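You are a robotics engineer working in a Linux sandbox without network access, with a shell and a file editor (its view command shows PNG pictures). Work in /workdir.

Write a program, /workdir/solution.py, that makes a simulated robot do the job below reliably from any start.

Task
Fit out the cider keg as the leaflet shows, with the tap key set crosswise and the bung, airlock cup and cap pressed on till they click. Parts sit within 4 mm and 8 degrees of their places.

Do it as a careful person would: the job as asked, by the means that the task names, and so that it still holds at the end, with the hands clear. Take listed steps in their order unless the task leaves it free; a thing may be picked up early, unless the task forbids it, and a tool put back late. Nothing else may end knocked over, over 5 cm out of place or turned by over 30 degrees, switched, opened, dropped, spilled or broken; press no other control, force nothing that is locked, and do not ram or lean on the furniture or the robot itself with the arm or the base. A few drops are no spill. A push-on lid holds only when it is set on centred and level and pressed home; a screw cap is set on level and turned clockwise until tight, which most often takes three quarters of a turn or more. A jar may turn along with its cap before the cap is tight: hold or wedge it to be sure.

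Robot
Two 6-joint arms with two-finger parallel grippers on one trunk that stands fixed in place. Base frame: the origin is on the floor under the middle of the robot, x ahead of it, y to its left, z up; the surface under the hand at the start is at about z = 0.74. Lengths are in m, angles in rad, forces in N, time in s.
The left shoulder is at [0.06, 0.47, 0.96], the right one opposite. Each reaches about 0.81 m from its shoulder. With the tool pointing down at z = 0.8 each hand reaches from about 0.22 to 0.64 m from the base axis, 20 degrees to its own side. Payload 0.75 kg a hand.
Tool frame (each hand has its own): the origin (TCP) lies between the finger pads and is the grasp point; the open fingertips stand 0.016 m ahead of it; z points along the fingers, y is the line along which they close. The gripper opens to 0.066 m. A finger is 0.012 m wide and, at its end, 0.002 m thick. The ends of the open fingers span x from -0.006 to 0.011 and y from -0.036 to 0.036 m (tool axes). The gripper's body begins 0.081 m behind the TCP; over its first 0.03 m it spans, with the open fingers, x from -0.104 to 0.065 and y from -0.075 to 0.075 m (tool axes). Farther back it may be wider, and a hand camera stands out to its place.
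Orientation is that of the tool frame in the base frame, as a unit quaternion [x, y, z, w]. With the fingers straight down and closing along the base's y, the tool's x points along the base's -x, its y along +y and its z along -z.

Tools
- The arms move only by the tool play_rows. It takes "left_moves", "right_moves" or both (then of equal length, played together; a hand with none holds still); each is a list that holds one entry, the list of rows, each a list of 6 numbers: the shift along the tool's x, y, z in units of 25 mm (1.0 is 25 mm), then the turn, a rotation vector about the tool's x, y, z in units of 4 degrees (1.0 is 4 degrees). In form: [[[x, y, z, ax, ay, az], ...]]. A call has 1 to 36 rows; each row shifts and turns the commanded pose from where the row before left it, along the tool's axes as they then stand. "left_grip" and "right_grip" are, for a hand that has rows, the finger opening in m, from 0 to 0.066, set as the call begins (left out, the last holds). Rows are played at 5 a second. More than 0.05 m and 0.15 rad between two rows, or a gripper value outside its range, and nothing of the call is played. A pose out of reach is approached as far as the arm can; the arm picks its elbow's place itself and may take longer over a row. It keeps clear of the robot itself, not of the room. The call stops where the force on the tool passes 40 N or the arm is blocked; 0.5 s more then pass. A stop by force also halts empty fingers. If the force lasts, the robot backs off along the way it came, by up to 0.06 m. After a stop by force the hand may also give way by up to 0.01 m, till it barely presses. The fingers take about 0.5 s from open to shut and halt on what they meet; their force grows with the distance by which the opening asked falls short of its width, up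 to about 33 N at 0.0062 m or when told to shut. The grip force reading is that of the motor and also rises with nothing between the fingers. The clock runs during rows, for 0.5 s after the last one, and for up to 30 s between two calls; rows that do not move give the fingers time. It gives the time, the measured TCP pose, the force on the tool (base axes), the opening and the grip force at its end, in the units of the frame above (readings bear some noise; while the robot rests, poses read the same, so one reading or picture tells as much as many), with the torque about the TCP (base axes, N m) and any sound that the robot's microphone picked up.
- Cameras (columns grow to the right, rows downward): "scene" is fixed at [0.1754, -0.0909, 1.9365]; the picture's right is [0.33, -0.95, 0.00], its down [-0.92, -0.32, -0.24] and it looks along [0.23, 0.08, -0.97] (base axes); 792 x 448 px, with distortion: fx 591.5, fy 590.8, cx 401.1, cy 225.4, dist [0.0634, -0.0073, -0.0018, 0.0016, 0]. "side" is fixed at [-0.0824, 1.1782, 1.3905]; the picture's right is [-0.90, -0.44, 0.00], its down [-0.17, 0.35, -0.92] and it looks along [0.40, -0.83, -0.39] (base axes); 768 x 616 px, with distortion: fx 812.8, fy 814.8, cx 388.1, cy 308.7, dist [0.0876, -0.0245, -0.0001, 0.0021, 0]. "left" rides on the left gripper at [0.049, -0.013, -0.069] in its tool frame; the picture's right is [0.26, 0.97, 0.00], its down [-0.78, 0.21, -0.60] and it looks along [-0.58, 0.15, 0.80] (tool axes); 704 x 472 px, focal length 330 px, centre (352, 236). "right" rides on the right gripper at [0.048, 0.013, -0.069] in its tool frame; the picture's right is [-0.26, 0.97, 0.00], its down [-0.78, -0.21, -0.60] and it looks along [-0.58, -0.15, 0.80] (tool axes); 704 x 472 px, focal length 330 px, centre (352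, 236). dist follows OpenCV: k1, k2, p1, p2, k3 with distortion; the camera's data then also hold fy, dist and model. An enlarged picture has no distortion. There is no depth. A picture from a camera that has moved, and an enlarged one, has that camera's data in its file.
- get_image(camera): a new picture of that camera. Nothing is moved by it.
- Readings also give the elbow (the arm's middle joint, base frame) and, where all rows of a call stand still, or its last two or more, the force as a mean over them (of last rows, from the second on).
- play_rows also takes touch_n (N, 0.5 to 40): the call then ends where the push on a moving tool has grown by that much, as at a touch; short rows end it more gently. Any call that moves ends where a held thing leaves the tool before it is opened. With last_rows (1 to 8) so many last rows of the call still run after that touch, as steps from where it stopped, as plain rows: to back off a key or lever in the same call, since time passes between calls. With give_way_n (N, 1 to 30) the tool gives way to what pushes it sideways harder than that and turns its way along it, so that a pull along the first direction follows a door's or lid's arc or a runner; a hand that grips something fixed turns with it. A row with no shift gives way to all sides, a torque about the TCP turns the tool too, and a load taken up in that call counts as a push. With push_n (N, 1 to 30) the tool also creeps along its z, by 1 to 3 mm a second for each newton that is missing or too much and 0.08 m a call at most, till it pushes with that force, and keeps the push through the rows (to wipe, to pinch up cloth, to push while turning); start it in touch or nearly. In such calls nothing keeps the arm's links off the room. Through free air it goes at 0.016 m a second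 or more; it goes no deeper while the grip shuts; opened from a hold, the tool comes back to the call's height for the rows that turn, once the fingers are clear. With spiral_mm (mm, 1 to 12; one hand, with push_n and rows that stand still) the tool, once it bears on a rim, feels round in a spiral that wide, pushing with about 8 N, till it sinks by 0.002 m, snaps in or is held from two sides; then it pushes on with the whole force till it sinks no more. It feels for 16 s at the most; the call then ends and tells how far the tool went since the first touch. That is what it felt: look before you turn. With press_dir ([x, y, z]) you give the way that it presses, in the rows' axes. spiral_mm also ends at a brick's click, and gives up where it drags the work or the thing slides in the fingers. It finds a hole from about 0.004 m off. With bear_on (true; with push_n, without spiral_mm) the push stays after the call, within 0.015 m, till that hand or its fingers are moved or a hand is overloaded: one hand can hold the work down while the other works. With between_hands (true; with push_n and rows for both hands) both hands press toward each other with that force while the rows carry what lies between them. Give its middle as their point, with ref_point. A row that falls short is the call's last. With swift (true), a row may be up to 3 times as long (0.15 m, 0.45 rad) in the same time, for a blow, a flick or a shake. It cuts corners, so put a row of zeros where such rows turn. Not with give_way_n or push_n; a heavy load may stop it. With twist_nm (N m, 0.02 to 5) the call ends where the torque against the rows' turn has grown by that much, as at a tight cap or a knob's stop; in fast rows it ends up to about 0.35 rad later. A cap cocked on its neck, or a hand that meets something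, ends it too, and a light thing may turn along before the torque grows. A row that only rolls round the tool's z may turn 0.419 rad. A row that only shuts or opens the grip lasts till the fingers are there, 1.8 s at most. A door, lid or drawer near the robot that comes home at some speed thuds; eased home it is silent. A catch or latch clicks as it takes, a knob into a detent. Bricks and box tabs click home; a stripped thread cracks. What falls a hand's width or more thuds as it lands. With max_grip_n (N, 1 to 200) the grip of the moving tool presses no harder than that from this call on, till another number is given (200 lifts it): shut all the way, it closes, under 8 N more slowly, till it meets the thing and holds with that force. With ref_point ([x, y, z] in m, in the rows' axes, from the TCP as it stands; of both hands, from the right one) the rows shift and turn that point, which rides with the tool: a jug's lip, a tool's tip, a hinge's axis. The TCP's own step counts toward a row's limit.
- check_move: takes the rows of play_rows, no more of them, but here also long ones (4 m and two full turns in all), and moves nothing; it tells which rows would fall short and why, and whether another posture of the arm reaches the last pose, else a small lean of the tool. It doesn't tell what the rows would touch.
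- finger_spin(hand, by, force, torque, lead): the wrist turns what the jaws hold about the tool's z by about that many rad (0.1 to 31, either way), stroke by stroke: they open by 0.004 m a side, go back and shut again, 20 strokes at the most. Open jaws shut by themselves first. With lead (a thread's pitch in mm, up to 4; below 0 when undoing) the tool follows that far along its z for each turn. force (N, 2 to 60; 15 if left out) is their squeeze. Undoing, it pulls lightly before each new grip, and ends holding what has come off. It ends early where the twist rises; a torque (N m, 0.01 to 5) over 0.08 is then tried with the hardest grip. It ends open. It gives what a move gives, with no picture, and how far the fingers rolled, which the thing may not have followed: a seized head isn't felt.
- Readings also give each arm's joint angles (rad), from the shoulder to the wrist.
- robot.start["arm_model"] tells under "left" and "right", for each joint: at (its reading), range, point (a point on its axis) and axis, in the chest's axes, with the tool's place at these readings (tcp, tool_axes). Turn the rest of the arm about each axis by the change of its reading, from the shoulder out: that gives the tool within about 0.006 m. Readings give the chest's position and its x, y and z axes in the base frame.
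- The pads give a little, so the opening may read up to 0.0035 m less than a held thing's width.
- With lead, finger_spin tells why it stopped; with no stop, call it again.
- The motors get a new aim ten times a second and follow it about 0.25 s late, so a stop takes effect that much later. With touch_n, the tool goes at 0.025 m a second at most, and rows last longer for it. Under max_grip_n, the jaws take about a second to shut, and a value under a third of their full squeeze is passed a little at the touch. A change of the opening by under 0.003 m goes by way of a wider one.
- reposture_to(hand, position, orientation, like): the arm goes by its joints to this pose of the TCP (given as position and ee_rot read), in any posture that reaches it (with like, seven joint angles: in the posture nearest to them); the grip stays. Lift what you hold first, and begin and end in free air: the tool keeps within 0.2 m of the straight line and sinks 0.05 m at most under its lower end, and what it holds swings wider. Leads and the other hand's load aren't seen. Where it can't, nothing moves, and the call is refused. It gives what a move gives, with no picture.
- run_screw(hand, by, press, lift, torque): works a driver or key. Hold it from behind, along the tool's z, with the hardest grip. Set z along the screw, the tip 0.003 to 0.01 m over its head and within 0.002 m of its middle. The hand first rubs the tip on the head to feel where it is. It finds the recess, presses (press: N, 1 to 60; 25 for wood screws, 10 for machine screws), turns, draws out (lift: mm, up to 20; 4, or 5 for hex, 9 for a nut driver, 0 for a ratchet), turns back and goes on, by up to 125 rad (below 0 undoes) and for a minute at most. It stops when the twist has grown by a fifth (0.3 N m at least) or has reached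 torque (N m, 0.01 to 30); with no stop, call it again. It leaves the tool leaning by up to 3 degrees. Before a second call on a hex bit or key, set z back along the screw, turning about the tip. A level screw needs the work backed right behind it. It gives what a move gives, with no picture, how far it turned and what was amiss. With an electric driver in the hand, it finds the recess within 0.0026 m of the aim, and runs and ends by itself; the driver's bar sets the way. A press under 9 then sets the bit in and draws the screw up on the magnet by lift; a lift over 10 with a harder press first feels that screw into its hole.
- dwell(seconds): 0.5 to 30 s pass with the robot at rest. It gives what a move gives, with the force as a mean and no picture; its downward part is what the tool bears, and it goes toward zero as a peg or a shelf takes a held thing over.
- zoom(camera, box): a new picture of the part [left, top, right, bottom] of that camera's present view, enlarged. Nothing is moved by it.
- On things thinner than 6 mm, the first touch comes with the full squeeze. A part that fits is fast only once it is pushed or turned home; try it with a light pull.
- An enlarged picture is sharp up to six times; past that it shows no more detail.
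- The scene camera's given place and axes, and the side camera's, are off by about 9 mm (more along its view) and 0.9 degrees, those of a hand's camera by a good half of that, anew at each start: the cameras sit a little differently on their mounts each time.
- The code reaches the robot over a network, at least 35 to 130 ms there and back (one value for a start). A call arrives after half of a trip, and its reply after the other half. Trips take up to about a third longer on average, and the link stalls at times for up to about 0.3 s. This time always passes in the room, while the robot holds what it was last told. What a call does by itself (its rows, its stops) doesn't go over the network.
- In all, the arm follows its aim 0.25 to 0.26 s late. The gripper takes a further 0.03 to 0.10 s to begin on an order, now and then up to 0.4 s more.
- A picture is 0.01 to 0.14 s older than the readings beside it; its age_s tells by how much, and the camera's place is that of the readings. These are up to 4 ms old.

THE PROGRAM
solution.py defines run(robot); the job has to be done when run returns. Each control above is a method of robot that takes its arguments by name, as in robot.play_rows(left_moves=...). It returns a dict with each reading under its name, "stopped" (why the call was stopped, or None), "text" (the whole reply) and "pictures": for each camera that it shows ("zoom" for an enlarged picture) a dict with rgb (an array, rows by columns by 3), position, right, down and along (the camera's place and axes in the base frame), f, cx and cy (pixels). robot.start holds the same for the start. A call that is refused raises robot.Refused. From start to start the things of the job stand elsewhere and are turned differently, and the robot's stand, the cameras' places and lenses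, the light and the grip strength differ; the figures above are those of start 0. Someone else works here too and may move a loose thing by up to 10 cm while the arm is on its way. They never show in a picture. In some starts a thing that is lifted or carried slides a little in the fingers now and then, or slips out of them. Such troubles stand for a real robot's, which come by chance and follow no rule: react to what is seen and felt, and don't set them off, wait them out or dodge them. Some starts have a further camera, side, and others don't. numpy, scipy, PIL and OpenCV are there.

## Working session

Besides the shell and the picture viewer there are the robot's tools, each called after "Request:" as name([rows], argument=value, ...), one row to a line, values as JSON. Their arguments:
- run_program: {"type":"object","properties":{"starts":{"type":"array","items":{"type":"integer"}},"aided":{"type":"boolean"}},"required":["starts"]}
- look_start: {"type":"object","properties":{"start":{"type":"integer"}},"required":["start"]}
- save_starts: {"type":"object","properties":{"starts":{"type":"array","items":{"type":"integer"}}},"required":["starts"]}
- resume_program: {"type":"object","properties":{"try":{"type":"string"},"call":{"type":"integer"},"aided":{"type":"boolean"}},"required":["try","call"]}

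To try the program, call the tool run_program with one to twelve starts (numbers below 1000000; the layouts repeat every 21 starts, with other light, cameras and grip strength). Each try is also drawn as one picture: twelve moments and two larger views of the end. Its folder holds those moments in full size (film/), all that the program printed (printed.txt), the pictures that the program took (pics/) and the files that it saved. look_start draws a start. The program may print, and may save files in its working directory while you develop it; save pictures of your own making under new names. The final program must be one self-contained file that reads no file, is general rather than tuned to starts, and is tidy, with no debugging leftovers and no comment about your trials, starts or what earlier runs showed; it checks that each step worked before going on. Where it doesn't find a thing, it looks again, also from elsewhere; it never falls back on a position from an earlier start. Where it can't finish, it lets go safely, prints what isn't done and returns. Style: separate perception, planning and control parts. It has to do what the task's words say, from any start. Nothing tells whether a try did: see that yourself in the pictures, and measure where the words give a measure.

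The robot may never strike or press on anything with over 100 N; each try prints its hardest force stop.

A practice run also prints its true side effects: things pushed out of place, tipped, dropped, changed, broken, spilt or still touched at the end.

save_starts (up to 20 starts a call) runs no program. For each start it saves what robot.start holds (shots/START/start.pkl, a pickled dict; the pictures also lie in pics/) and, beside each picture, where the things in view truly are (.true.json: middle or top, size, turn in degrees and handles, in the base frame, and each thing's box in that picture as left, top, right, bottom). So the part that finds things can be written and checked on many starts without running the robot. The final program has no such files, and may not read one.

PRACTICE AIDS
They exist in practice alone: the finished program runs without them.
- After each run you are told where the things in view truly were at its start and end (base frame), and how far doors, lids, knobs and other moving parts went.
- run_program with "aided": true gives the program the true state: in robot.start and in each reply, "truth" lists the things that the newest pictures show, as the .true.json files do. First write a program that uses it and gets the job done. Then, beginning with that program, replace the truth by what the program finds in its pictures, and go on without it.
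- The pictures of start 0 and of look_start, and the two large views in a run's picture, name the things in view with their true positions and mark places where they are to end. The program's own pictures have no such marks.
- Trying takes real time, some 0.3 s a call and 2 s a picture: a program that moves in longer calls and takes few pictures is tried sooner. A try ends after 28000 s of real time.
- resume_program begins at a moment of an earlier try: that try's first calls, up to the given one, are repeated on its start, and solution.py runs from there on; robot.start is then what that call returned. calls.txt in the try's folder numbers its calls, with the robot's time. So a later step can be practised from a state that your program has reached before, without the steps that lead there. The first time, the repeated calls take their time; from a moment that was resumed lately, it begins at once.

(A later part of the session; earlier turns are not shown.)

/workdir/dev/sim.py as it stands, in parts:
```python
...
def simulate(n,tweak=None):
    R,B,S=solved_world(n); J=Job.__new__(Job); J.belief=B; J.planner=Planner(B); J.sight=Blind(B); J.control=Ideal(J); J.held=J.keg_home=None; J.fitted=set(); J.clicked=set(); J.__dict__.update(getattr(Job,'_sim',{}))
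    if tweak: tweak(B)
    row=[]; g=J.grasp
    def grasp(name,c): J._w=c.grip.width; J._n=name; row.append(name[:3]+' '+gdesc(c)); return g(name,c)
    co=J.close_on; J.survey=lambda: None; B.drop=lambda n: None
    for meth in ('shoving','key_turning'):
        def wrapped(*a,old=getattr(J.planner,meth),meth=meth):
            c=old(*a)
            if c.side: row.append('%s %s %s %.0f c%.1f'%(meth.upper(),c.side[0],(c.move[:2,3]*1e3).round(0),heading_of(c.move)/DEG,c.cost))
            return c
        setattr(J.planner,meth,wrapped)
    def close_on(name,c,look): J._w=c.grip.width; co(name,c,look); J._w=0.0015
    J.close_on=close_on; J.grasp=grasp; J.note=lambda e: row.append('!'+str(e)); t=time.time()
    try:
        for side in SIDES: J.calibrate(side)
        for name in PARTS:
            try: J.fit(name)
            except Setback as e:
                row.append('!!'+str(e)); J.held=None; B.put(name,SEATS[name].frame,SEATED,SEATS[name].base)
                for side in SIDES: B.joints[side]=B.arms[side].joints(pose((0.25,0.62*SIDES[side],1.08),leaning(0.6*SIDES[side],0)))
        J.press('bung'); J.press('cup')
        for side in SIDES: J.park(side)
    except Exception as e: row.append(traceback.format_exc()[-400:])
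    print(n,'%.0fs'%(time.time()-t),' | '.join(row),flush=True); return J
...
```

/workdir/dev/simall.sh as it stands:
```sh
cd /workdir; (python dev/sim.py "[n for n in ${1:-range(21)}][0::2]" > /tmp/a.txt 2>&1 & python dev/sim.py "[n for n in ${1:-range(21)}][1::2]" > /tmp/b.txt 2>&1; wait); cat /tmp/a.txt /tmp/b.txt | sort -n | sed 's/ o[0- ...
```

```bash
cd /workdir; cat src/h_job.py
```

```text
# ======================================================================================
# The job
# ======================================================================================

SURVEY = ["keg", "leaflet", "tall block", "low block", "key", "bung", "cap", "bell", "thermometer", "cup"]
ATTEMPTS = 6
PRESSES, HARDEST_TAP = (6, 10, 14, 18, 22, 26), 20

# How far a thing may be from where it is believed: after the fingers shut on it, after it
# was carried or pressed, after it was let go in its seat, and after it stood unwatched.
GRASPED = spread((1.0 * MM, 0.3 * MM, 1.0 * MM), (1.5 * DEG, 2.5 * DEG, 1.5 * DEG))
CARRIED = spread((2.0 * MM, 0.2 * MM, 2.0 * MM), (0.7 * DEG, 3 * DEG, 0.7 * DEG))
SEATED = spread((0.4 * MM, 0.4 * MM, 3 * MM), (1 * DEG, 1 * DEG, 3 * DEG))
LATCHED = spread((0.3 * MM, 0.3 * MM, 0.7 * MM), (0.5 * DEG, 0.5 * DEG, 3 * DEG))
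TURNED = spread((1 * MM, 1 * MM, 0), (0, 0, 4 * DEG))
UNWATCHED = spread((0.5 * MM, 0.5 * MM, 0), (0, 0, 0.1 * DEG))


class Job:
    def __init__(self, robot):
        self.belief = Belief({side: Kinematics(side, robot.start) for side in SIDES})
        self.control = Control(robot, self.belief)
        self.sight = Sight(robot, self.belief)
        self.planner = Planner(self.belief)
        self.held, self.keg_home, self.fitted, self.clicked = None, None, set(), set()

    # ----- getting about -----

    def travel(self, side, goal, wanted=35 * MM):
        path = None if goal is None else self.planner.path(side, goal, self.belief.opening[side], wanted)
        if path is None:
            raise Setback(f"there is no free way for the {side} arm")
        self.control.follow(side, path, FAST)

    def park(self, side):
        tool = pose((0.25, 0.62 * SIDES[side], 1.08), leaning(0.6 * SIDES[side], 0))
        if np.linalg.norm(self.belief[side][:3, 3] - tool[:3, 3]) > 0.05:
            self.travel(side, self.belief.arms[side].joints(tool))

    def approach(self, side, tool_at, look, last):
        """Brings the tool in along tool_at(distance), looking again at each stage."""
        distances = np.array([15, 35, 55, 80, 110]) * MM
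        self.travel(side, self.planner.farthest_clear(side, [tool_at(distance) for distance in distances]))
        for distance in (55 * MM, 20 * MM):
            if np.linalg.norm(self.belief[side][:3, 3] - tool_at(0)[:3, 3]) > distance + 10 * MM:
                look()
                self.control.line(side, tool_at(distance))
        look()
        self.control.settle(side, tool_at(last), 1.0 * MM)

    # ----- finding things -----

    def survey(self):
        for side in SIDES:
            self.park(side)
        view = self.sight.view("scene")
        for name in SURVEY:
            if name in self.fitted or name in self.belief and self.belief.parent[name] in SIDES:
                continue
            if name in self.belief and self.sight.check("scene", name):
                continue
            self.belief.drop(name)
            if not (name == "key" and "tall block" in self.belief and self.sight.search_block("scene")):
                self.sight.search(view, name)

    def calibrate(self, side):
        """Learns the arm's errors from views of its own fingers and of the keg."""
        self.sight.measure_fingers(self.sight.view(side))
        postures = self.planner.viewpoints(side, apply(self.belief["keg"], (0, 0, 0.12)), (0.24, 0.4))
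        for count in range(5):
            self.travel(side, self.planner.least_known(side, postures, "keg") if count else postures[0], 50 * MM)
            if not self.sight.measure(self.sight.view(side), "keg"):
                raise Setback("the keg is not where it was")
        self.park(side)

    # ----- bringing things within reach -----

    def shove_keg(self, trouble):
        """Pushes the keg with the fingertips if that lessens the trouble. False if it doesn't."""
        choice, belief = self.planner.shoving(trouble), self.belief
        side = choice.side
        if side is None:
            return False
        self.park(other(side))
        self.control.grip(side, 0)
        self.approach(side, lambda back: backed(belief["keg"] @ choice.frame, back), lambda: self.glance(side, "keg"), 0)
        belief.value["keg"] = belief["keg"] @ choice.move
        self.control.drag(side, belief["keg"] @ choice.frame)
        self.control.relax(side)
        self.control.line(side, backed(belief[side], STAND_OFF))
        self.park(side)
        belief.drop("keg")
        self.survey()
        return True

    def turn_key(self):
        """Turns the key in its block if it can then be taken with a better grip."""
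        choice, belief = self.planner.key_turning(), self.belief
        side = choice.side
        if side is None:
            return
        self.park(other(side))
        self.close_on("key", choice, lambda: self.glance(side, "key"))
        held = inverse(belief["key"]) @ belief[side]
        belief.loosen("key", TURNED)
        self.control.line(side, belief["key"] @ choice.move @ held, GENTLE, free=False)
        self.control.relax(side)
        turn = heading_of(inverse(belief["key"]) @ belief[side] @ inverse(held))
        belief.value["key"] = belief.value["key"] @ pose(rotation=rot_about(2, turn))
        self.control.grip(side, choice.opening)
        self.control.line(side, backed(belief[side], STAND_OFF))
        self.glance(side, "key")

    def bring_in_reach(self, name):
        def trouble(planner):
            stray = straying(planner.belief["keg"], self.keg_home)
            return planner.picking(name).cost + stray + 5 * (stray > 1)

        for _ in range(3):
            if self.planner.in_reach(name):
                break
            if self.keg_home is None:
                self.keg_home = self.belief["keg"]
            if not self.shove_keg(trouble):
                break
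        if self.belief.parent[name] == "tall block":
            self.turn_key()

    def put_keg_back(self):
        while self.keg_home is not None and straying(self.belief["keg"], self.keg_home) > 1:
            if not self.shove_keg(lambda planner: 10 * straying(planner.belief["keg"], self.keg_home)):
                raise Setback("the keg can't be pushed back")

    # ----- taking a part -----

    def close_on(self, name, choice, look):
        side = choice.side
        self.control.grip(side, choice.opening)
        self.approach(side, lambda back: backed(self.belief[name] @ choice.frame, back), look, 0)
        if abs(self.control.grip(side, 0) - choice.grip.width + 1.5 * MM) > 4.5 * MM:
            raise Setback(f"the fingers missed the {name}")

    def glance(self, side, name):
        if self.sight.check(side, name) is False:
            raise Setback(f"the {name} is not where it was")

    def grasp(self, name, choice):
        side, belief = choice.side, self.belief
        self.close_on(name, choice, lambda: self.glance(side, name))
        held = inverse(belief[side]) @ belief[name]
        belief.put(name, shifted(held, [0, -(held @ choice.frame)[1, 3], 0]), np.zeros((6, 6)), side)
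        belief.loosen(name, GRASPED, PAD)
        self.held = choice

    def pick(self, name):
        if name not in self.belief:
            raise Setback(f"the {name} is not to be seen")
        self.bring_in_reach(name)
        choice = self.planner.picking(name)
        if choice.grip is None:
            raise Setback(f"no hand can take the {name}")
        side = choice.side
        self.park(other(side))
        rise = LIFT + (SEATS[name].depth if self.belief.parent[name] else 0)
        self.grasp(name, choice)
        self.control.line(side, shifted(self.belief[side], rise * UP))
        self.sight.track(side, name)

    def pass_over(self, name):
        giver, width = self.held.side, self.held.grip.width
        offer, choice = self.planner.meeting(name, giver, width)
        if choice is None:
            raise Setback(f"the {name} can't be handed over")
        self.travel(giver, self.belief.arms[giver].joints(offer))
        self.control.relax(giver)
        self.belief.loosen(name, CARRIED, PAD)
        self.grasp(name, choice)
        self.control.grip(giver, min(width + 2 * ROOMS[1], WIDEST))
        self.control.line(giver, backed(self.belief[giver], STAND_OFF))
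        self.sight.track(choice.side, name)

    # ----- fitting a part -----

    def look(self, side, name):
        """Measures the keg, the part's seat and the part."""
        unseen = self.sight.confirm(side, list(dict.fromkeys(("keg", SEATS[name].base, name))), 0.8 * MM)
        if "keg" in unseen:
            raise Setback("the keg is not where it was")
        if name in unseen and name not in self.clicked and not self.sight.track(side, name):
            raise Setback(f"the {name} is not where it was")

    def offset(self, name):
        """A part's pose in the frame of its seat."""
        return inverse(self.belief[SEATS[name].base] @ SEATS[name].frame) @ self.belief[name]

    def seated(self, name):
        """Whether a part is in its seat, with at most the pressing left to do."""
        if name not in self.belief or self.belief.parent[name] != SEATS[name].base:
            return False
        offset = self.offset(name)
        highest = SEATS[name].depth + 2 * MM if SEATS[name].clicks else 3 * MM
        turned = name == "key" and abs(np.sin(heading_of(offset))) > np.sin(5 * DEG)
        return (np.hypot(*offset[:2, 3]) < 3 * MM and offset[2, 3] < highest and not turned
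                and angle_between(offset[:3, 2], UP) < 6 * DEG)

    def insert(self, name, choice):
        side, seat, belief, control = choice.side, SEATS[name], self.belief, self.control
        spin, entry = choice.frame @ belief.value[name], min(8 * MM, seat.depth - seat.fall)

        def tool_at(above):
            return shifted(belief[seat.base] @ seat.frame @ spin @ inverse(belief.value[name]),
                           (seat.depth + above) * UP)

        def look():
            belief.loosen(name, CARRIED, PAD)
            self.look(side, name)

        self.park(other(side))
        belief.loosen("keg", UNWATCHED)
        self.approach(side, tool_at, look, 4 * MM)
        snaps = control.snaps
        control.line(side, tool_at(-entry), GENTLE, free=False)
        if seat.depth - seat.fall > entry:
            look()
            if self.offset(name)[2, 3] > seat.depth - 2 * MM:
                raise Setback(f"the {name} doesn't go in")
        with contextlib.suppress(Setback):
            if seat.depth - seat.fall > entry and control.snaps == snaps:
                control.line(side, tool_at(seat.fall - seat.depth), GENTLE, free=False)
            if not seat.fall and control.snaps == snaps:
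                control.push(side, belief[name][:3, 3], PRESSES if seat.clicks else PRESSES[:1])
        self.held, opening = None, self.planner.parting(side, name, self.held.grip)
        belief.put(name, seat.frame @ pose(rotation=rot_about(2, heading_of(self.offset(name)))), SEATED, seat.base)
        self.let_go(side, name, opening, snaps, ease=not seat.fall)
        self.look(side, name)

    def let_go(self, side, name, opening, snaps, ease=True):
        if ease:
            self.control.relax(side)
        self.control.grip(side, opening)
        self.note_click(name, snaps)
        self.control.line(side, backed(self.belief[side], STAND_OFF))

    def note_click(self, name, snaps):
        seat = SEATS[name]
        if seat.clicks and self.control.snaps > snaps and name not in self.clicked:
            self.clicked.add(name)
            self.belief.put(name, seat.frame @ pose(rotation=rot_about(2, heading_of(self.offset(name)))),
                            LATCHED, seat.base)

    def tap(self, name):
        """Presses a part home with the fingertips."""
        choice, belief = self.planner.tapping(name), self.belief
        side, snaps = choice.side, self.control.snaps
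        if side is None:
            raise Setback(f"no hand can press the {name}")
        self.park(other(side))
        self.control.grip(side, 0)
        self.approach(side, lambda above: shifted(belief[name] @ choice.frame, above * UP),
                      lambda: self.look(side, name), 0)
        self.control.tap(side, HARDEST_TAP, HOVER + max(self.offset(name)[2, 3], 0) + 5 * MM)
        self.note_click(name, snaps)
        self.control.line(side, shifted(belief[side], 30 * MM * UP))

    def press(self, name):
        """Grips a part that is in its seat and presses it home."""
        choice = self.planner.holding(name)
        side, snaps = choice.side, self.control.snaps
        if side is None:
            raise Setback(f"no hand can press the {name}")
        self.park(other(side))
        self.close_on(name, choice, lambda: self.look(side, name))
        with contextlib.suppress(Setback):
            if self.control.snaps == snaps:
                self.control.push(side, self.belief[name][:3, 3], PRESSES[:3] if name in self.clicked else PRESSES)
        self.let_go(side, name, choice.opening, snaps)

    def any_loose(self):
        return self.control.snaps - self.control.pops < len(self.clicked)

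    def secure(self):
        """Presses home again what was heard to come loose; it is most often the lowest catch."""
        for name in ("bung", "cup", "bung", "cap", "bung"):
            if name in self.clicked and self.any_loose():
                (self.press if SEATS[name].hold else self.tap)(name)
        if self.any_loose():
            raise Setback("a part has come loose")

    def fit(self, name):
        seat = SEATS[name]
        if not self.seated(name):
            if self.held is None:
                self.secure()
                self.pick(name)
            self.insert(name, self.ready_grip(name))
            if not self.seated(name):
                raise Setback(f"the {name} doesn't sit right")
        if seat.clicks and name not in self.clicked:
            self.secure()
            (self.tap if seat.fall else self.press)(name)
            if name not in self.clicked:
                raise Setback(f"the {name} doesn't click")
        self.secure()

    def ready_grip(self, name):
        """Passes the part between the hands till one of them can fit it."""
        for _ in range(4):
            side, grip = self.held.side, self.held.grip
            choice = self.planner.fitting(side, name, inverse(self.belief.value[name]), grip.width)
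            if grip.fits and np.isfinite(choice.cost):
                return choice
            self.pass_over(name)
        raise Setback(f"no hand can fit the {name}")

    # ----- the whole job -----

    def recover(self):
        """Gets both hands clear after a setback and looks the table over again."""
        belief, control = self.belief, self.control
        if self.held and belief.opening[self.held.side] < self.held.grip.width - 4.5 * MM:
            belief.drop(self.planner.load(self.held.side))
            self.held = None
        for side in sorted(SIDES, key=lambda side: self.planner.load(side) is not None):
            if self.planner.load(side) is None:
                control.grip(side, min(belief.opening[side] + 2 * ROOMS[1], WIDEST))
            for _ in range(3):
                if self.planner.elbow_room(side) < 25 * MM:
                    control.line(side, shifted(belief[side], 30 * MM * UP) if self.planner.load(side)
                                 else backed(belief[side], 30 * MM), free=False)
        self.survey()

    def attempt(self, step, *arguments):
        for count in range(ATTEMPTS):
            try:
                if count:
                    self.recover()
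                return step(*arguments)
            except Setback as setback:
                self.note(setback)
        raise Setback("it failed")

    def note(self, setback):
        pass

    def work(self):
        self.survey()
        for side in SIDES:
            self.attempt(self.calibrate, side)
        for name in PARTS:
            self.attempt(self.fit, name)
            self.fitted.add(name)
        self.attempt(self.put_keg_back)
        for side in SIDES:
            self.park(side)


def run(robot):
    Job(robot).work()
```

```bash
cd /workdir; cat src/g_control.py; cat src/f_plan.py
```

```text
# ======================================================================================
# Control: moving soft arms that have friction in their joints
# ======================================================================================

# Each joint's friction and the droop under the arm's weight (rad): a fixed part, and parts
# for each metre that the hand lies out from the shoulder and from the elbow.
SLACK = np.array([[3, 5, 6, 3.3, 3.5, 3], [0, 32, 0, 0, 0, 0], [0, 0, 6, 0, 0, 0]]) * 1e-3
DROOP = np.array([[0, -2.4, 1, 0, 0, 0], [0, 57, 0, 0, 0, 0], [0, 0, 14, 0, 0, 0]]) * 1e-3
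STIFFNESS = np.array([75, 190, 400, 18, 65, 18])
FAST, SLOW, GENTLE = 32 * MM, 10 * MM, 4 * MM
MOST_ROWS, HARDEST_PUSH = 36, 33
SHOULDER = np.arange(6) == 1


class Setback(Exception):
    """A step did not work out."""


def rows_through(tools):
    """The rows that lead the tool through the poses; long steps are split."""
    rows = []
    for start, end in zip(tools, tools[1:]):
        step = step_between(np.eye(4), inverse(start) @ end)
        count = 1 + int(max(np.linalg.norm(step[:3]) / 0.048, np.linalg.norm(step[3:]) / 0.145))
        for done in range(count):
            shift = rot(-step[3:] * done / count) @ step[:3]
            rows.append((np.r_[shift / (25 * MM), step[3:] / (4 * DEG)] / count).tolist())
    return rows


def levers(arm, joints):
    elbow, wrist, tool, _ = arm.chain(joints)
    hand = wrist + 0.06 * tool[..., :3, 2]
    lengths = [np.linalg.norm((hand - pivot)[..., :2], axis=-1) for pivot in (arm.shoulder, elbow)]
    return np.stack([np.ones_like(lengths[0]), *lengths], -1)


def paced(arm, path, pace):
    """Postures along a path, one for each row, that start and end softly."""
    tools = arm.tool(path)
    shifts = np.linalg.norm(np.diff(tools[:, :3, 3], axis=0), axis=1)
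    turns = np.maximum(Rotation.from_matrix(inverse(tools[:-1])[:, :3, :3] @ tools[1:, :3, :3]).magnitude(),
                       np.abs(np.diff(path, axis=0)).max(1))
    gone = np.r_[0, np.cumsum(np.maximum(shifts, 0.27 * turns) + 1e-9)]
    count = int(gone[-1] / pace) + 3
    speeds = np.minimum(np.minimum(np.arange(1, count + 1) / 2, np.arange(count, 0, -1) / 3), 1)
    marks = np.cumsum(speeds) / speeds.sum() * gone[-1]
    return np.stack([np.interp(marks, gone, column) for column in path.T], -1)


class Control:
    """Drives the arms and keeps the belief's readings up to date.

    A joint moves only once its aim leads it by its SLACK. The robot doesn't tell its aim, so
    that is reckoned from the rows and corrected by where the joints come to rest.
    snaps and pops count the catches that were heard to take and to come loose.
    """

    def __init__(self, robot, belief):
        self.robot, self.belief = robot, belief
        self.snaps = self.pops = 0
        self.read(robot.start)
        self.aim = dict(belief.joints)

    def read(self, reply):
        self.reply = reply
        for side in SIDES:
            self.belief.joints[side] = np.array(reply[side + "_joint angles"])[MOVING_JOINTS]
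            self.belief.opening[side] = reply[side + "_finger_gap"]
        heard = str(reply.get("heard"))
        self.snaps += heard.count("snap") + heard.count("click")
        self.pops += heard.count("pop")

    def play(self, side, aims, **options):
        """Leads the arm's aim through the joint angles."""
        arm, joints = self.belief.arms[side], np.vstack([self.aim[side], aims])
        rows = rows_through(arm.tool(joints - levers(arm, joints) @ DROOP))
        for first in range(0, len(rows), MOST_ROWS):
            self.read(self.robot.play_rows(**{side + "_moves": [rows[first:first + MOST_ROWS]]}, **options))
            if self.reply["stopped"]:
                self.aim[side] = self.belief.joints[side] + levers(arm, self.belief.joints[side]) @ DROOP
                raise Setback(f"the {side} arm was stopped: {self.reply['stopped']}")
        self.aim[side] = aims[-1]

    def follow(self, side, path, pace, free=True):
        """Moves along a path of true joint angles; free is False where the hand may touch something."""
        arm = self.belief.arms[side]
        last = expected = self.belief.joints[side]
        lead, aims, postures = self.aim[side] - last, [], paced(arm, path, pace) - self.belief.value[side]
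        for joints, slack in zip(postures, levers(arm, postures) @ SLACK):
            lead = np.clip(lead + 8 * (joints - last), -slack, slack)
            aims.append(joints + lead)
            last, expected = joints, np.clip(expected, aims[-1] - slack, aims[-1] + slack)
        self.play(side, aims)
        size, surprise = min(np.abs(path[-1] - path[0]).max(), 1), self.belief.joints[side] - expected
        if free:
            self.aim[side] = self.aim[side] + surprise - np.clip((0.55 - 0.4 * size) * surprise, -0.003, 0.003)
        self.belief.loosen(side, np.eye(6) * (0.0006 * size) ** 2)

    def line(self, side, goal, pace=SLOW, free=True):
        """Moves the tool straight to a pose. Returns the step by which it fell short."""
        arm, start = self.belief.arms[side], self.belief[side]
        path = arm.joints(np.array([nudged(start, share * step_between(start, goal)) for share in np.linspace(0, 1, 13)]))
        if not arm.ease(path[1:]).min() > -0.05 or np.abs(np.diff(path, axis=0)).max() > 0.4:
            raise Setback(f"the {side} arm doesn't reach")
        self.follow(side, path, pace, free)
        return step_between(self.belief[side], goal)

    def settle(self, side, goal, within, pace=SLOW):
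        """Moves the tool to a pose through free air, till it is there to within a distance."""
        for _ in range(4):
            short = self.line(side, goal, pace)
            if np.linalg.norm(short[:3] * [1, 1, 0.5]) < within and np.linalg.norm(short[3:]) < 12 * within:
                return
        if np.linalg.norm(short[:3]) > 2 * within + 3 * MM:
            raise Setback(f"the {side} hand is held up")

    def drag(self, side, goal):
        """Moves a heavy thing; the hand aims past the goal by as much as it lags."""
        lag = np.zeros(6)
        for _ in range(3):
            self.line(side, nudged(goal, lag), GENTLE, free=False)
            short = step_between(self.belief[side], goal)
            if np.linalg.norm(short[:2]) < 6 * MM:
                break
            lag[:2] += 0.8 * short[:2]

    def yield_per_newton(self, side, point):
        """How far each joint's aim must lead for a point of the hand to bear down with one newton."""
        jacobian = self.belief.arms[side].jacobian(self.belief.joints[side] + self.belief.value[side])
        return jacobian.T @ np.r_[-UP, np.cross(point - self.belief[side][:3, 3], -UP)] / STIFFNESS

    def push(self, side, point, forces):
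        """Bears down at a point with each force in turn till a catch takes, then eases off."""
        snaps = self.snaps
        for force in forces:
            joints, give = self.belief.joints[side], force * self.yield_per_newton(side, point)
            slack = levers(self.belief.arms[side], joints) @ SLACK
            goal = joints + give + np.clip(3 * give, -slack, slack)
            self.play(side, np.linspace(self.aim[side], goal, 4)[[1, 2, 3, 3]])
            if self.snaps > snaps or np.linalg.norm(self.reply[side + "_contact_force"]) > HARDEST_PUSH:
                break

    def tap(self, side, most, deepest):
        """Lowers the fingertips, pressing ever harder till a catch takes, and lifts them again.

        Only the shoulder moves, so that they push straight down and nothing is pried.
        """
        start, tip, snaps = self.belief.joints[side], apply(self.belief[side], FINGERTIP), self.snaps
        give, slack = self.yield_per_newton(side, tip), levers(self.belief.arms[side], start) @ SLACK[:, 1]
        shoulder, force = max(self.aim[side][1], start[1] + 0.6 * slack), 0
        while self.snaps == snaps and force < most and tip[2] - apply(self.belief[side], FINGERTIP)[2] < deepest:
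            shoulder += (1 + 0.2 * force) * give[1]
            force = max((shoulder - self.belief.joints[side][1] - slack) / give[1] - 1, 0)
            self.play(side, [np.where(SHOULDER, shoulder, start + force * give)])
        self.play(side, [start - SHOULDER * (slack + 0.02)])

    def relax(self, side):
        self.play(side, np.linspace(self.aim[side], self.belief.joints[side], 3)[1:])

    def grip(self, side, opening):
        """Opens or shuts the fingers. Returns the gap that is left."""
        self.play(side, [self.aim[side]], **{side + "_grip": float(opening)})
        return self.belief.opening[side]


# ======================================================================================
# Planning: grips, hand-overs, viewpoints and paths
# ======================================================================================

class Seat:
    """Where a part belongs: on which thing, at which pose, and how far it slides in.

    fall: how far above its place it is let go. A part that clicks and falls is then pressed
    with the fingertips, because a hand that grips it would pry the parts below it loose.
    hold: the height at which it can be gripped in its seat, under the parts on top of it.
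    """

    def __init__(self, base, position, depth, turn=0, clicks=False, fall=0, hold=None):
        self.base, self.depth, self.clicks, self.fall, self.hold = base, depth * MM, clicks, fall * MM, hold
        self.frame = pose(np.array(position) * MM, rot_about(2, turn * DEG))


SEATS = {"key": Seat("keg", (141.7, 0, 52), 24, turn=90),
         "thermometer": Seat("keg", (-51.8, 0, 123), 60),
         "bung": Seat("keg", (0, 0, 162.9), 17, clicks=True, hold=28),
         "cup": Seat("bung", (0, 0, 8.3), 22, clicks=True, fall=8, hold=38),
         "bell": Seat("cup", (0, 0, 39), 40, fall=6),
         "cap": Seat("cup", (0, 0, 64), 8, clicks=True, fall=6)}


class Grip:
    """A way to hold a part: the tool's pose in the part's frame, and the width it closes on.

    pitch is the angle from the part's downward axis to the fingers; above zero the hand's
    camera faces the part's lower end.
    """

    def __init__(self, point, width, pitch, turn=0, cost=0.0, fits=True):
        axes = leaning(turn * DEG, pitch * DEG)
        self.frame, self.width = pose(np.array(point) * MM - axes @ PAD, axes), width * MM
        self.fits = fits and 0 <= pitch <= 90
        self.cost = cost + (0.5 * ((pitch - 30) / 30) ** 2 if self.fits else 1.0)

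    def opening(self, room):
        return min(self.width + 2 * room, WIDEST)


def grips_at(point, width, pitches, **more):
    return [Grip(point, width, pitch, **more) for pitch in pitches]


FROM_ABOVE = [0, 15, 30, 40, 45, 50, 55, 60, 70, 80, 90, -20, -45, -70]
FROM_BELOW = [90, 115, 135, 145, 155, 180, -155, -145, -135, -115, -90]
GRIPS = {"key": [*grips_at((0, 0, 40), 12, FROM_ABOVE), *grips_at((0, 0, 40), 44, FROM_ABOVE, turn=90, cost=0.4),
                 *grips_at((-15, 0, 40), 12, FROM_ABOVE[1:11], cost=0.8),
                 *grips_at((15, 0, 40), 12, [-30, -50, -70, -90], cost=0.8),
                 *grips_at((0, 0, 11), 14, FROM_BELOW, fits=False),
                 *grips_at((0, 0, 11), 14, FROM_BELOW, turn=90, fits=False)],
         "thermometer": [*grips_at((0, 0, 70), 40, FROM_ABOVE), *grips_at((0, 0, 25), 6, FROM_BELOW, fits=False),
                         *grips_at((0, 0, 11), 6, FROM_BELOW, cost=0.6, fits=False),
                         *grips_at((0, 0, 48), 6, [90, -90, 115, -115], fits=False)],
         "bung": [*grips_at((0, 0, 29.5), 36, FROM_ABOVE), *grips_at((0, 0, 8), 26, FROM_BELOW, fits=False)],
         "cup": [*grips_at((0, 0, 58), 36, FROM_ABOVE), *grips_at((0, 0, 34), 36, FROM_BELOW, fits=False)],
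         "bell": [*grips_at((0, 0, 41), 22, FROM_ABOVE), *grips_at((0, 0, 10), 22, FROM_BELOW, fits=False)],
         "cap": [*grips_at((0, 0, 17), 42, FROM_ABOVE), *grips_at((0, 0, 8), 42, FROM_BELOW, fits=False)]}

FIXTURES = Shape(box((-300, 1000), (-700, 700), (640, 740)), box((-300, 170), (-650, 650), (700, 820)),
                 *(box((-25, 145), (y - 85, y + 85), (740, 930), rounding=60) for y in (470, -470)))
ROOMS = (11 * MM, 4.5 * MM)
STAND_OFF, LIFT, HOVER = 55 * MM, 45 * MM, 5 * MM
LEAST_CLEARANCE, EASY_CLEARANCE = 1.0 * MM, 14 * MM
HAND_OVER_COST = 6.0
KEG_GYRATION = 100 * MM


def other(side):
    return "right" if side == "left" else "left"


def spins(name, step=10):
    """The turns about its axis that leave a part looking the same."""
    return pose(rotation=rot_about(2, np.arange(0, 360, 180 if name == "key" else step) * DEG))


def backed(tool, by):
    return shifted(tool, -by * tool[..., :3, 2])


def outline(name):
    """A part as small balls in its own frame."""
    points = np.vstack([SHAPES[name].edges(np.array(eye), 7 * MM)[0] for eye in ((1.0, 0, 0), (0, 1.0, 0))])
    return np.c_[np.unique(points.round(4), axis=0), np.full(len(np.unique(points.round(4), axis=0)), 0.5 * MM)]


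def gap(centres, radii, obstacles):
    """For each set of balls, the least distance to the obstacles (shape, pose), up to 60 mm."""
    least = np.full(centres.shape[:-2], 60 * MM)
    for shape, frame in obstacles:
        near = np.linalg.norm(centres - apply(frame, shape.middle), axis=-1) < shape.radius + radii + least[..., None]
        distance = np.full(near.shape, np.inf)
        distance[near] = shape.distance(apply(inverse(frame), centres[near]), 0.11)
        least = np.minimum(least, (distance - radii).min(-1))
    return least


def padded(balls):
    """The radii of balls on the hand, grown with their distance from the fingertips."""
    return balls[:, 3] + 0.035 * np.maximum(np.linalg.norm(balls[:, :3], axis=1) - 25 * MM, 0)


def tightness(clearance):
    return np.where(clearance > LEAST_CLEARANCE, 1.5 * np.maximum(1 - clearance / EASY_CLEARANCE, 0) ** 2, np.inf)


def hands_apart(taker, taken_opening, giver, held_opening):
    """The cost of the taker's tool coming to its poses beside the giver's, and of the giver leaving."""
    balls, costs = hand_balls(round(taken_opening / MM)), []
    relative = inverse(giver) @ taker
    for opening, frames in ((held_opening, (relative, backed(relative, 25 * MM))),
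                            (held_opening + 2 * ROOMS[1], (relative, shifted(relative, 20 * MM * UP)))):
        centres = apply(np.stack(frames), balls[:, :3])
        costs.append(gap(centres, padded(balls), [(hand_shape(round(opening / MM)), np.eye(4))]).min(0))
    return 2 * tightness(np.minimum(*costs) - 1.5 * MM)


@functools.lru_cache(None)
def hand_over_costs(name):
    """What it costs to pass a part from each grip (rows) to each grip (columns)."""
    grips, turns = GRIPS[name], spins(name, 45)
    return np.array([[hands_apart(turns @ taker.frame, taker.opening(ROOMS[0]), giver.frame, giver.width).min()
                      for taker in grips] for giver in grips]) + HAND_OVER_COST


def keg_pushes():
    """Pushes on the keg's side: tool poses to start from, and the keg's step for each metre pushed."""
< truncated lines 299-343 >
...e(load[0])
            balls = np.vstack([balls, np.c_[apply(load[1], points[:, :3]), points[:, 3]]])
        elbow, wrist, tool, _ = self.arms[side].chain(joints)
        forearm = wrist[..., None, :] + np.linspace(0.15, 1, 6)[:, None] * (elbow - wrist)[..., None, :]
        return gap(np.concatenate([apply(tool, balls[:, :3]), forearm], -2), np.r_[padded(balls), [42 * MM] * 6],
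                   obstacles)

    def strain(self, side, tools):
        """The joints for sequences of poses (steps, ..., 4, 4) and how awkward each sequence is."""
        arm = self.arms[side]
        joints = arm.joints(tools)
        ease = arm.ease(joints).min(0)
        smooth = np.nan_to_num(np.abs(np.diff(joints, axis=0)).max((0, -1), initial=0), nan=9) < 1.0
        twist = np.nan_to_num(0.1 * joints[0, ..., 3] ** 2 + 0.03 * joints[0, ..., 5] ** 2)
        cramp = 2 * np.maximum(1 - ease / 0.5, 0) ** 2 + 60 * np.maximum(0.1 - ease, 0)
        return joints, np.where((ease > 0.025) & smooth, twist + cramp, np.inf)

    def rate(self, side, tools, width, obstacles, lifted=None, load=None):
        """The cost and the finger opening for reaching each tool pose along its z.

        lifted: where the tool goes with the load; only the shut hand has to fit there.
        """
        steps = [tools, backed(tools, 0.35 * STAND_OFF), backed(tools, STAND_OFF)]
        joints, cost = self.strain(side, np.stack(steps[::-1] + [tools] + (lifted or [])))
        some, opening = np.isfinite(cost), np.zeros(len(tools))
        if not some.any():
            return cost, opening
        options = [min(width + 2 * room, WIDEST) for room in ROOMS]
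        tight = np.array([tightness(self.clearance(side, joints[:3, some], option, obstacles).min(0)) + 0.5 * rank
                          for rank, option in enumerate(options)])
        cost[some] += tight.min(0)
        opening[some] = np.array(options)[tight.argmin(0)]
        some = np.isfinite(cost)
        if lifted and some.any():
            others = [thing for thing in obstacles if thing[0] is not SHAPES[load]]
            cost[some] += 0.5 * tightness(self.clearance(side, joints[4:, some], width, others).min(0))
        return cost, opening

    def best_spin(self, side, name, part, goal, frame, width, obstacles, grip=None):
        """The best turn of a grip (the tool's pose in the part's frame) for moving a part to a goal."""
        frames = spins(name) @ frame
        lifted = [nudged(part, share * step_between(part, goal)) @ frames for share in (0.4, 1)]
        cost, opening = self.rate(side, part @ frames, width, [*obstacles, (SHAPES[name], part)], lifted, name)
        best = cost.argmin()
        return Choice(cost[best], side, grip, frames[best], opening[best])

    def fitting(self, side, name, frame, width):
        """How a hand that holds the part by this grip best sets it into its seat."""
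        seat = SEATS[name]
        part = shifted(self.belief[seat.base] @ seat.frame, seat.fall * UP)
        over = shifted(part, (seat.depth + 15 * MM) * UP)
        return self.best_spin(side, name, part, over, frame, width, self.obstacles(name))

    def nearest(self, name, frames, width):
        """The easiest of some tool poses, given in the frame of a part that stays where it is."""
        frames, best = (spins(name)[:, None] @ np.array(frames)).reshape(-1, 4, 4), Choice(np.inf)
        tools = self.belief[name] @ frames
        for side in SIDES:
            cost, openings = self.rate(side, tools, width, self.obstacles())
            cost += 1 + tools[:, 2, 2] + 3 * np.linalg.norm(tools[:, :3, 3] - self.belief[side][:3, 3], axis=1)
            i = cost.argmin()
            best = min(best, Choice(cost[i], side, None, frames[i], openings[i]), key=lambda option: option.cost)
        return best

    def tapping(self, name):
        """The hand and pose that put the shut fingertips just over the top of a part."""
        top = (SHAPES[name].high[2] + HOVER) * UP
        turns = leaning(0, np.arange(10, 75, 10) * DEG)
        return self.nearest(name, pose(top - turns @ FINGERTIP, turns), 0)

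    def holding(self, name):
        """The hand and pose that grip a part in its seat."""
        grips = grips_at((0, 0, SEATS[name].hold), 36, range(30, 85, 10))
        choice = self.nearest(name, [grip.frame for grip in grips], grips[0].width)
        choice.grip = grips[0]
        return choice

    def parting(self, side, name, grip):
        """The finger opening for letting a part go and drawing back."""
        tool = self.belief[side]
        return self.rate(side, tool[None], grip.width, self.obstacles(name))[1][0] or grip.opening(ROOMS[1])

    def prospects(self, name, hand_overs):
        """For each hand and grip, the cost of fitting the part with at most so many hand-overs."""
        own = np.array([grip.cost for grip in GRIPS[name]])
        costs = {side: own + [self.fitting(side, name, grip.frame, grip.width).cost if grip.fits else np.inf
                              for grip in GRIPS[name]] for side in SIDES}
        for _ in range(hand_overs):
            costs = {side: np.minimum(costs[side], own + (hand_over_costs(name) + costs[other(side)]).min(1))
                     for side in SIDES}
        return costs

    def picking(self, name):
        """The hand and grip to take a part with, so that it can be fitted afterwards."""
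        part, obstacles, best = self.belief[name], self.obstacles(name), Choice(np.inf)
        over = shifted(part, (LIFT + (SEATS[name].depth if self.belief.parent[name] else 0)) * UP)
        for hand_overs in (0, 3):
            for side, costs in self.prospects(name, hand_overs).items():
                for grip, cost in sorted(zip(GRIPS[name], costs), key=lambda pair: pair[1]):
                    if cost < best.cost:
                        choice = self.best_spin(side, name, part, over, grip.frame, grip.width, obstacles, grip)
                        choice.cost += cost
                        best = min(best, choice, key=lambda option: option.cost)
            if best.cost < HAND_OVER_COST + 2:
                break
        return best

    def supposing(self, name, frame):
        """A planner for the room as it would be with a thing at another pose."""
        belief = copy.copy(self.belief)
        belief.value = {**belief.value, name: inverse(belief[belief.parent[name]]) @ frame}
        return Planner(belief)

    def in_reach(self, name):
        return min(map(min, self.prospects(name, 0).values())) < HAND_OVER_COST

    def key_turning(self):
        """The turn of the key in its block that spares the most trouble later, if any does."""
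        key, obstacles, best = self.belief["key"], self.obstacles("key"), Choice(self.picking("key").cost - 1)
        for turn in (-25, 25, -45, 45, -70, 70) if best.cost > HAND_OVER_COST - 1 else ():
            move = pose(rotation=rot_about(2, turn * DEG))
            choice = min((self.best_spin(side, "key", key, key @ move, grip.frame, grip.width, obstacles, grip)
                          for side in SIDES for grip in GRIPS["key"] if grip.fits), key=Choice.total)
            choice.move, choice.cost = move, 0.5 * choice.total()
            if choice.cost < best.cost:
                choice.cost += self.supposing("key", key @ move).picking("key").cost
                best = min(best, choice, key=lambda option: option.cost)
        return best

    def shoving(self, trouble):
        """The push on the keg's side that lessens trouble(planner) the most, if any does."""
        keg, obstacles, best = self.belief["keg"], self.obstacles(), Choice(trouble(self) - 1)
        others = np.vstack([apply(self.belief[name], outline(name)[:, :3]) for name in SHAPES
                            if name in self.belief and not self.belief.rides_on(name, "keg")])
        for frames, twist in keg_pushes():
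            for length in np.array([30, 45, 60, 75]) * MM:
                goal, move = keg @ nudged(np.eye(4), twist * length), nudged(np.eye(4), twist * (length + 1.5 * HOVER))
                gaps = SHAPES["keg"].distance(apply(inverse(np.array([keg, goal])), others), 0.05)
                if (gaps[1] < np.minimum(gaps[0], 15 * MM)).any():
                    break
                costs = {side: 0.5 * self.rate(side, keg @ frames, 0, obstacles, [goal @ frames], "keg")[0] for side in SIDES}
                side = min(SIDES, key=lambda side: costs[side].min())
                if costs[side].min() < best.cost:
                    cost = costs[side].min() + trouble(self.supposing("keg", goal))
                    if cost < best.cost:
                        best = Choice(cost, side, frame=frames[costs[side].argmin()], move=move)
        return best

    def meeting(self, name, giver, width):
        """Where the giver holds a part out, and how the other hand takes it: (tool pose, choice)."""
        taker, held = other(giver), self.belief.value[name]
        options = []
        for grip, cost in zip(GRIPS[name], self.prospects(name, 2)[taker]):
            if np.isfinite(cost):
                frames = spins(name, 15) @ grip.frame
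                costs = cost + hands_apart(frames, grip.opening(ROOMS[0]), inverse(held), width)
                options += [Choice(c, taker, grip, f, grip.opening(ROOMS[0])) for c, f in zip(costs, frames) if c < np.inf]
        options = sorted(options, key=lambda option: option.cost)[:40]
        if not options:
            return None, None
        count, draw = 6000, self.random.uniform
        drawn = self.random.integers(len(options), size=count)
        axes = leaning(draw(-1.2, 1.2, count) - SIDES[giver] * 1.3, draw(0, 1.9, count))
        offers = pose(draw((0.26, -0.14, 1.0), (0.46, 0.14, 1.2), (count, 3)), axes @ rot_about(2, draw(-3, 3, count)))
        takes = offers @ held @ np.array([option.frame for option in options])[drawn]
        give_joints, give_cost = self.strain(giver, np.stack([offers, backed(offers, STAND_OFF)]))
        take_joints, take_cost = self.strain(taker, np.stack([takes, backed(takes, 1.5 * STAND_OFF)]))
        skyward = (takes @ self.belief.value[taker + " camera"])[:, 2, 2]
        costs = give_cost + take_cost + np.array([option.cost for option in options])[drawn] + np.maximum(skyward + 0.6, 0)
        obstacles = self.obstacles(name)
        for i in np.argsort(costs)[:60]:
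            choice, links = options[drawn[i]], self.arms[giver].body(give_joints[0, i], width)[1:]
            if np.isfinite(costs[i]) and min(
                    self.clearance(giver, give_joints[:, i], WIDEST, obstacles, (name, held)).min(),
                    self.clearance(taker, take_joints[:, i], WIDEST, obstacles + links).min()) > 25 * MM:
                return offers[i], choice
        return None, None

    def viewpoints(self, side, point, distances):
        """Free postures from which a hand's camera sees the point past its fingers, the easiest first."""
        tries, draw = 3000, self.random.uniform
        toward = point - self.arms[side].shoulder
        axes = leaning(np.arctan2(toward[1], toward[0]) + draw(-1.4, 1.4, tries), draw(-0.4, 1.1, tries))
        axes = axes @ rot_about(2, draw(-1.2, 1.2, tries))
        ahead = self.belief.value[side + " camera"][:3, 3] + np.outer(
            draw(*distances, tries), unit(np.array([-0.3, 0.12 * SIDES[side], 0.95])))
        joints, cost = self.strain(side, pose(point - (axes @ ahead[..., None])[..., 0], axes)[None])
        joints = joints[0][np.argsort(cost)[:min(400, np.sum(cost < 1.2))]]
        return joints[self.clearance(side, joints, WIDEST, self.surroundings(side)) > 50 * MM]

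    def least_known(self, side, postures, name):
        """The posture in which it is least sure where the hand's camera would see a thing."""
        belief, doubts = copy.copy(self.belief), []
        for joints in postures:
            belief.joints = {**belief.joints, side: joints - belief.value[side]}
            doubts.append(np.diag(belief.doubt(name, side + " camera")) @ np.repeat([1, 0.02], 3))
        return postures[np.argmax(doubts)]

    def farthest_clear(self, side, tools):
        """The joints for the last of a row of poses up to which the way is free, or None."""
        joints, load = self.arms[side].joints(np.array(tools)), self.load(side)
        good = np.logical_and.accumulate(self.arms[side].ease(joints) > [0] + [0.1] * (len(tools) - 1))
        if not good[0]:
            return None
        clearance = self.clearance(side, joints[good], self.belief.opening[side], self.surroundings(side),
                                   load and (load, self.belief.value[load]))
        return joints[np.sum(np.logical_and.accumulate(clearance[1:] > min(clearance[0], 15 * MM) - 2 * MM))]

    def elbow_room(self, side):
        """How far the arm and its load now are from everything else."""
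        load = self.load(side)
        return self.clearance(side, self.posture(side)[None], self.belief.opening[side], self.surroundings(side),
                              load and (load, self.belief.value[load]))[0]

    def surroundings(self, side):
        return self.obstacles(self.load(side)) + self.belief.body(other(side))

    def path(self, side, goal, opening, wanted):
        """Joint waypoints to the goal that keep about the wanted clearance, or None."""
        start, obstacles, load = self.posture(side), self.surroundings(side), self.load(side)
        load = load and (load, self.belief.value[load])
        arm = self.arms[side]
        ends = self.clearance(side, np.array([start, goal]), opening, obstacles, load)
        low, high = arm.limits[:, 0] + 0.1, arm.limits[:, 1] - 0.1

        def raised(joints, by):
            return np.clip(joints + by * np.array([0, -1, 0.25, 0, 0, 0]), low, high) if by else joints

        lifts = sorted(itertools.product((0, 0.15, 0.35, 0.7), repeat=2), key=sum)
        routes = [[start, raised(start, a), raised(goal, b), goal] for a, b in lifts]
        for _ in range(60):
            vias = [raised(q + self.random.normal(0, 0.25, 6), self.random.uniform(0.1, 0.9)) for q in (start, goal)]
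            routes.append([start, *np.where(np.arange(6) == 4, np.maximum(vias, 0.3), vias), goal])
        for share in (1, 0.4):
            for route in routes:
                joints = np.vstack([np.linspace(a, b, 2 + int(np.abs(b - a).max() / 0.03)) for a, b in zip(route, route[1:])])
                steps = np.linalg.norm(np.diff(arm.tool(joints)[:, :3, 3], axis=0), axis=1)
                gone = np.r_[0, np.cumsum(steps)]
                need = np.minimum(np.minimum(ends[0] - 2 * MM + 0.15 * share * gone,
                                             ends[1] - 2 * MM + 0.15 * share * (gone[-1] - gone)), share * wanted)
                if all((self.clearance(side, joints[part], opening, obstacles, load) >= need[part]).all()
                       for part in (slice(None, None, 5), slice(None))):
                    return joints
        return None
```

```bash
cd /workdir; sed -i 's/J.clicked=set(); /J.clicked=set(); J._w=0.0015; /' dev/sim.py; time bash dev/simall.sh "[9,11,19,17]" 400; grep -c pop runs/029_*/log.txt
```

```text
9 19s SHOVING l [  0. -48.] 23 c6.1 | key L x-15 z40 w12 p50 c4.1 | the L z25 w6 p155 c7.6 | the R z70 w40 p50 c0.5 | bun L z30 w36 p30 c0.5 | cup L z58 w36 p30 c0.4 | bel R z41 w22 p70 c3.7 | cap R z17 w42 p15 c9.3 | cap L z17 w42 p90 c2.7
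11 17s SHOVING l [  0. -39.] -13 c15.2 | key L x-15 z40 w12 p40 c12.4 | key R x-15 z40 w12 p60 c4.3 | the L z25 w6 p180 c7.3 | the R z70 w40 p40 c0.2 | bun L z30 w36 p40 c0.6 | cup R z58 w36 p40 c0.4 | bel R z41 w22 p40 c0.7 | cap R z17 w42 p40 c0.9
17 6s KEY_TURNING l [0. 0.] -70 c11.5 | key L x-15 z40 w12 p40 c10.8 | key R x-15 z40 w12 p60 c3.4 | the L z25 w6 p180 c7.7 | the R z70 w40 p50 c0.7 | bun R z30 w36 p40 c1.5 | cup R z58 w36 p45 c0.6 | bel R z41 w22 p45 c0.9 | cap R z17 w42 p45 c0.8
19 12s SHOVING l [  0. -48.] 23 c7.2 | key L x-15 z40 w12 p50 c4.5 | the L z25 w6 p-145 c7.4 | the R z70 w40 p30 c0.1 | bun L z30 w36 p30 c0.5 | cup R z58 w36 p40 c0.7 | bel R z41 w22 p40 c0.7 | cap R z17 w42 p30 c0.7
runs/029_start1/log.txt:0
runs/029_start10/log.txt:1
runs/029_start11/log.txt:0
runs/029_start13/log.txt:0
runs/029_start15/log.txt:0
runs/029_start17/log.txt:2
runs/029_start19/log.txt:0
runs/029_start4/log.txt:0
runs/029_start5/log.txt:0
runs/029_start6/log.txt:0
runs/029_start8/log.txt:0
runs/029_start9/log.txt:0
real	0m32.178s
user	0m55.648s
sys	0m0.322s
```

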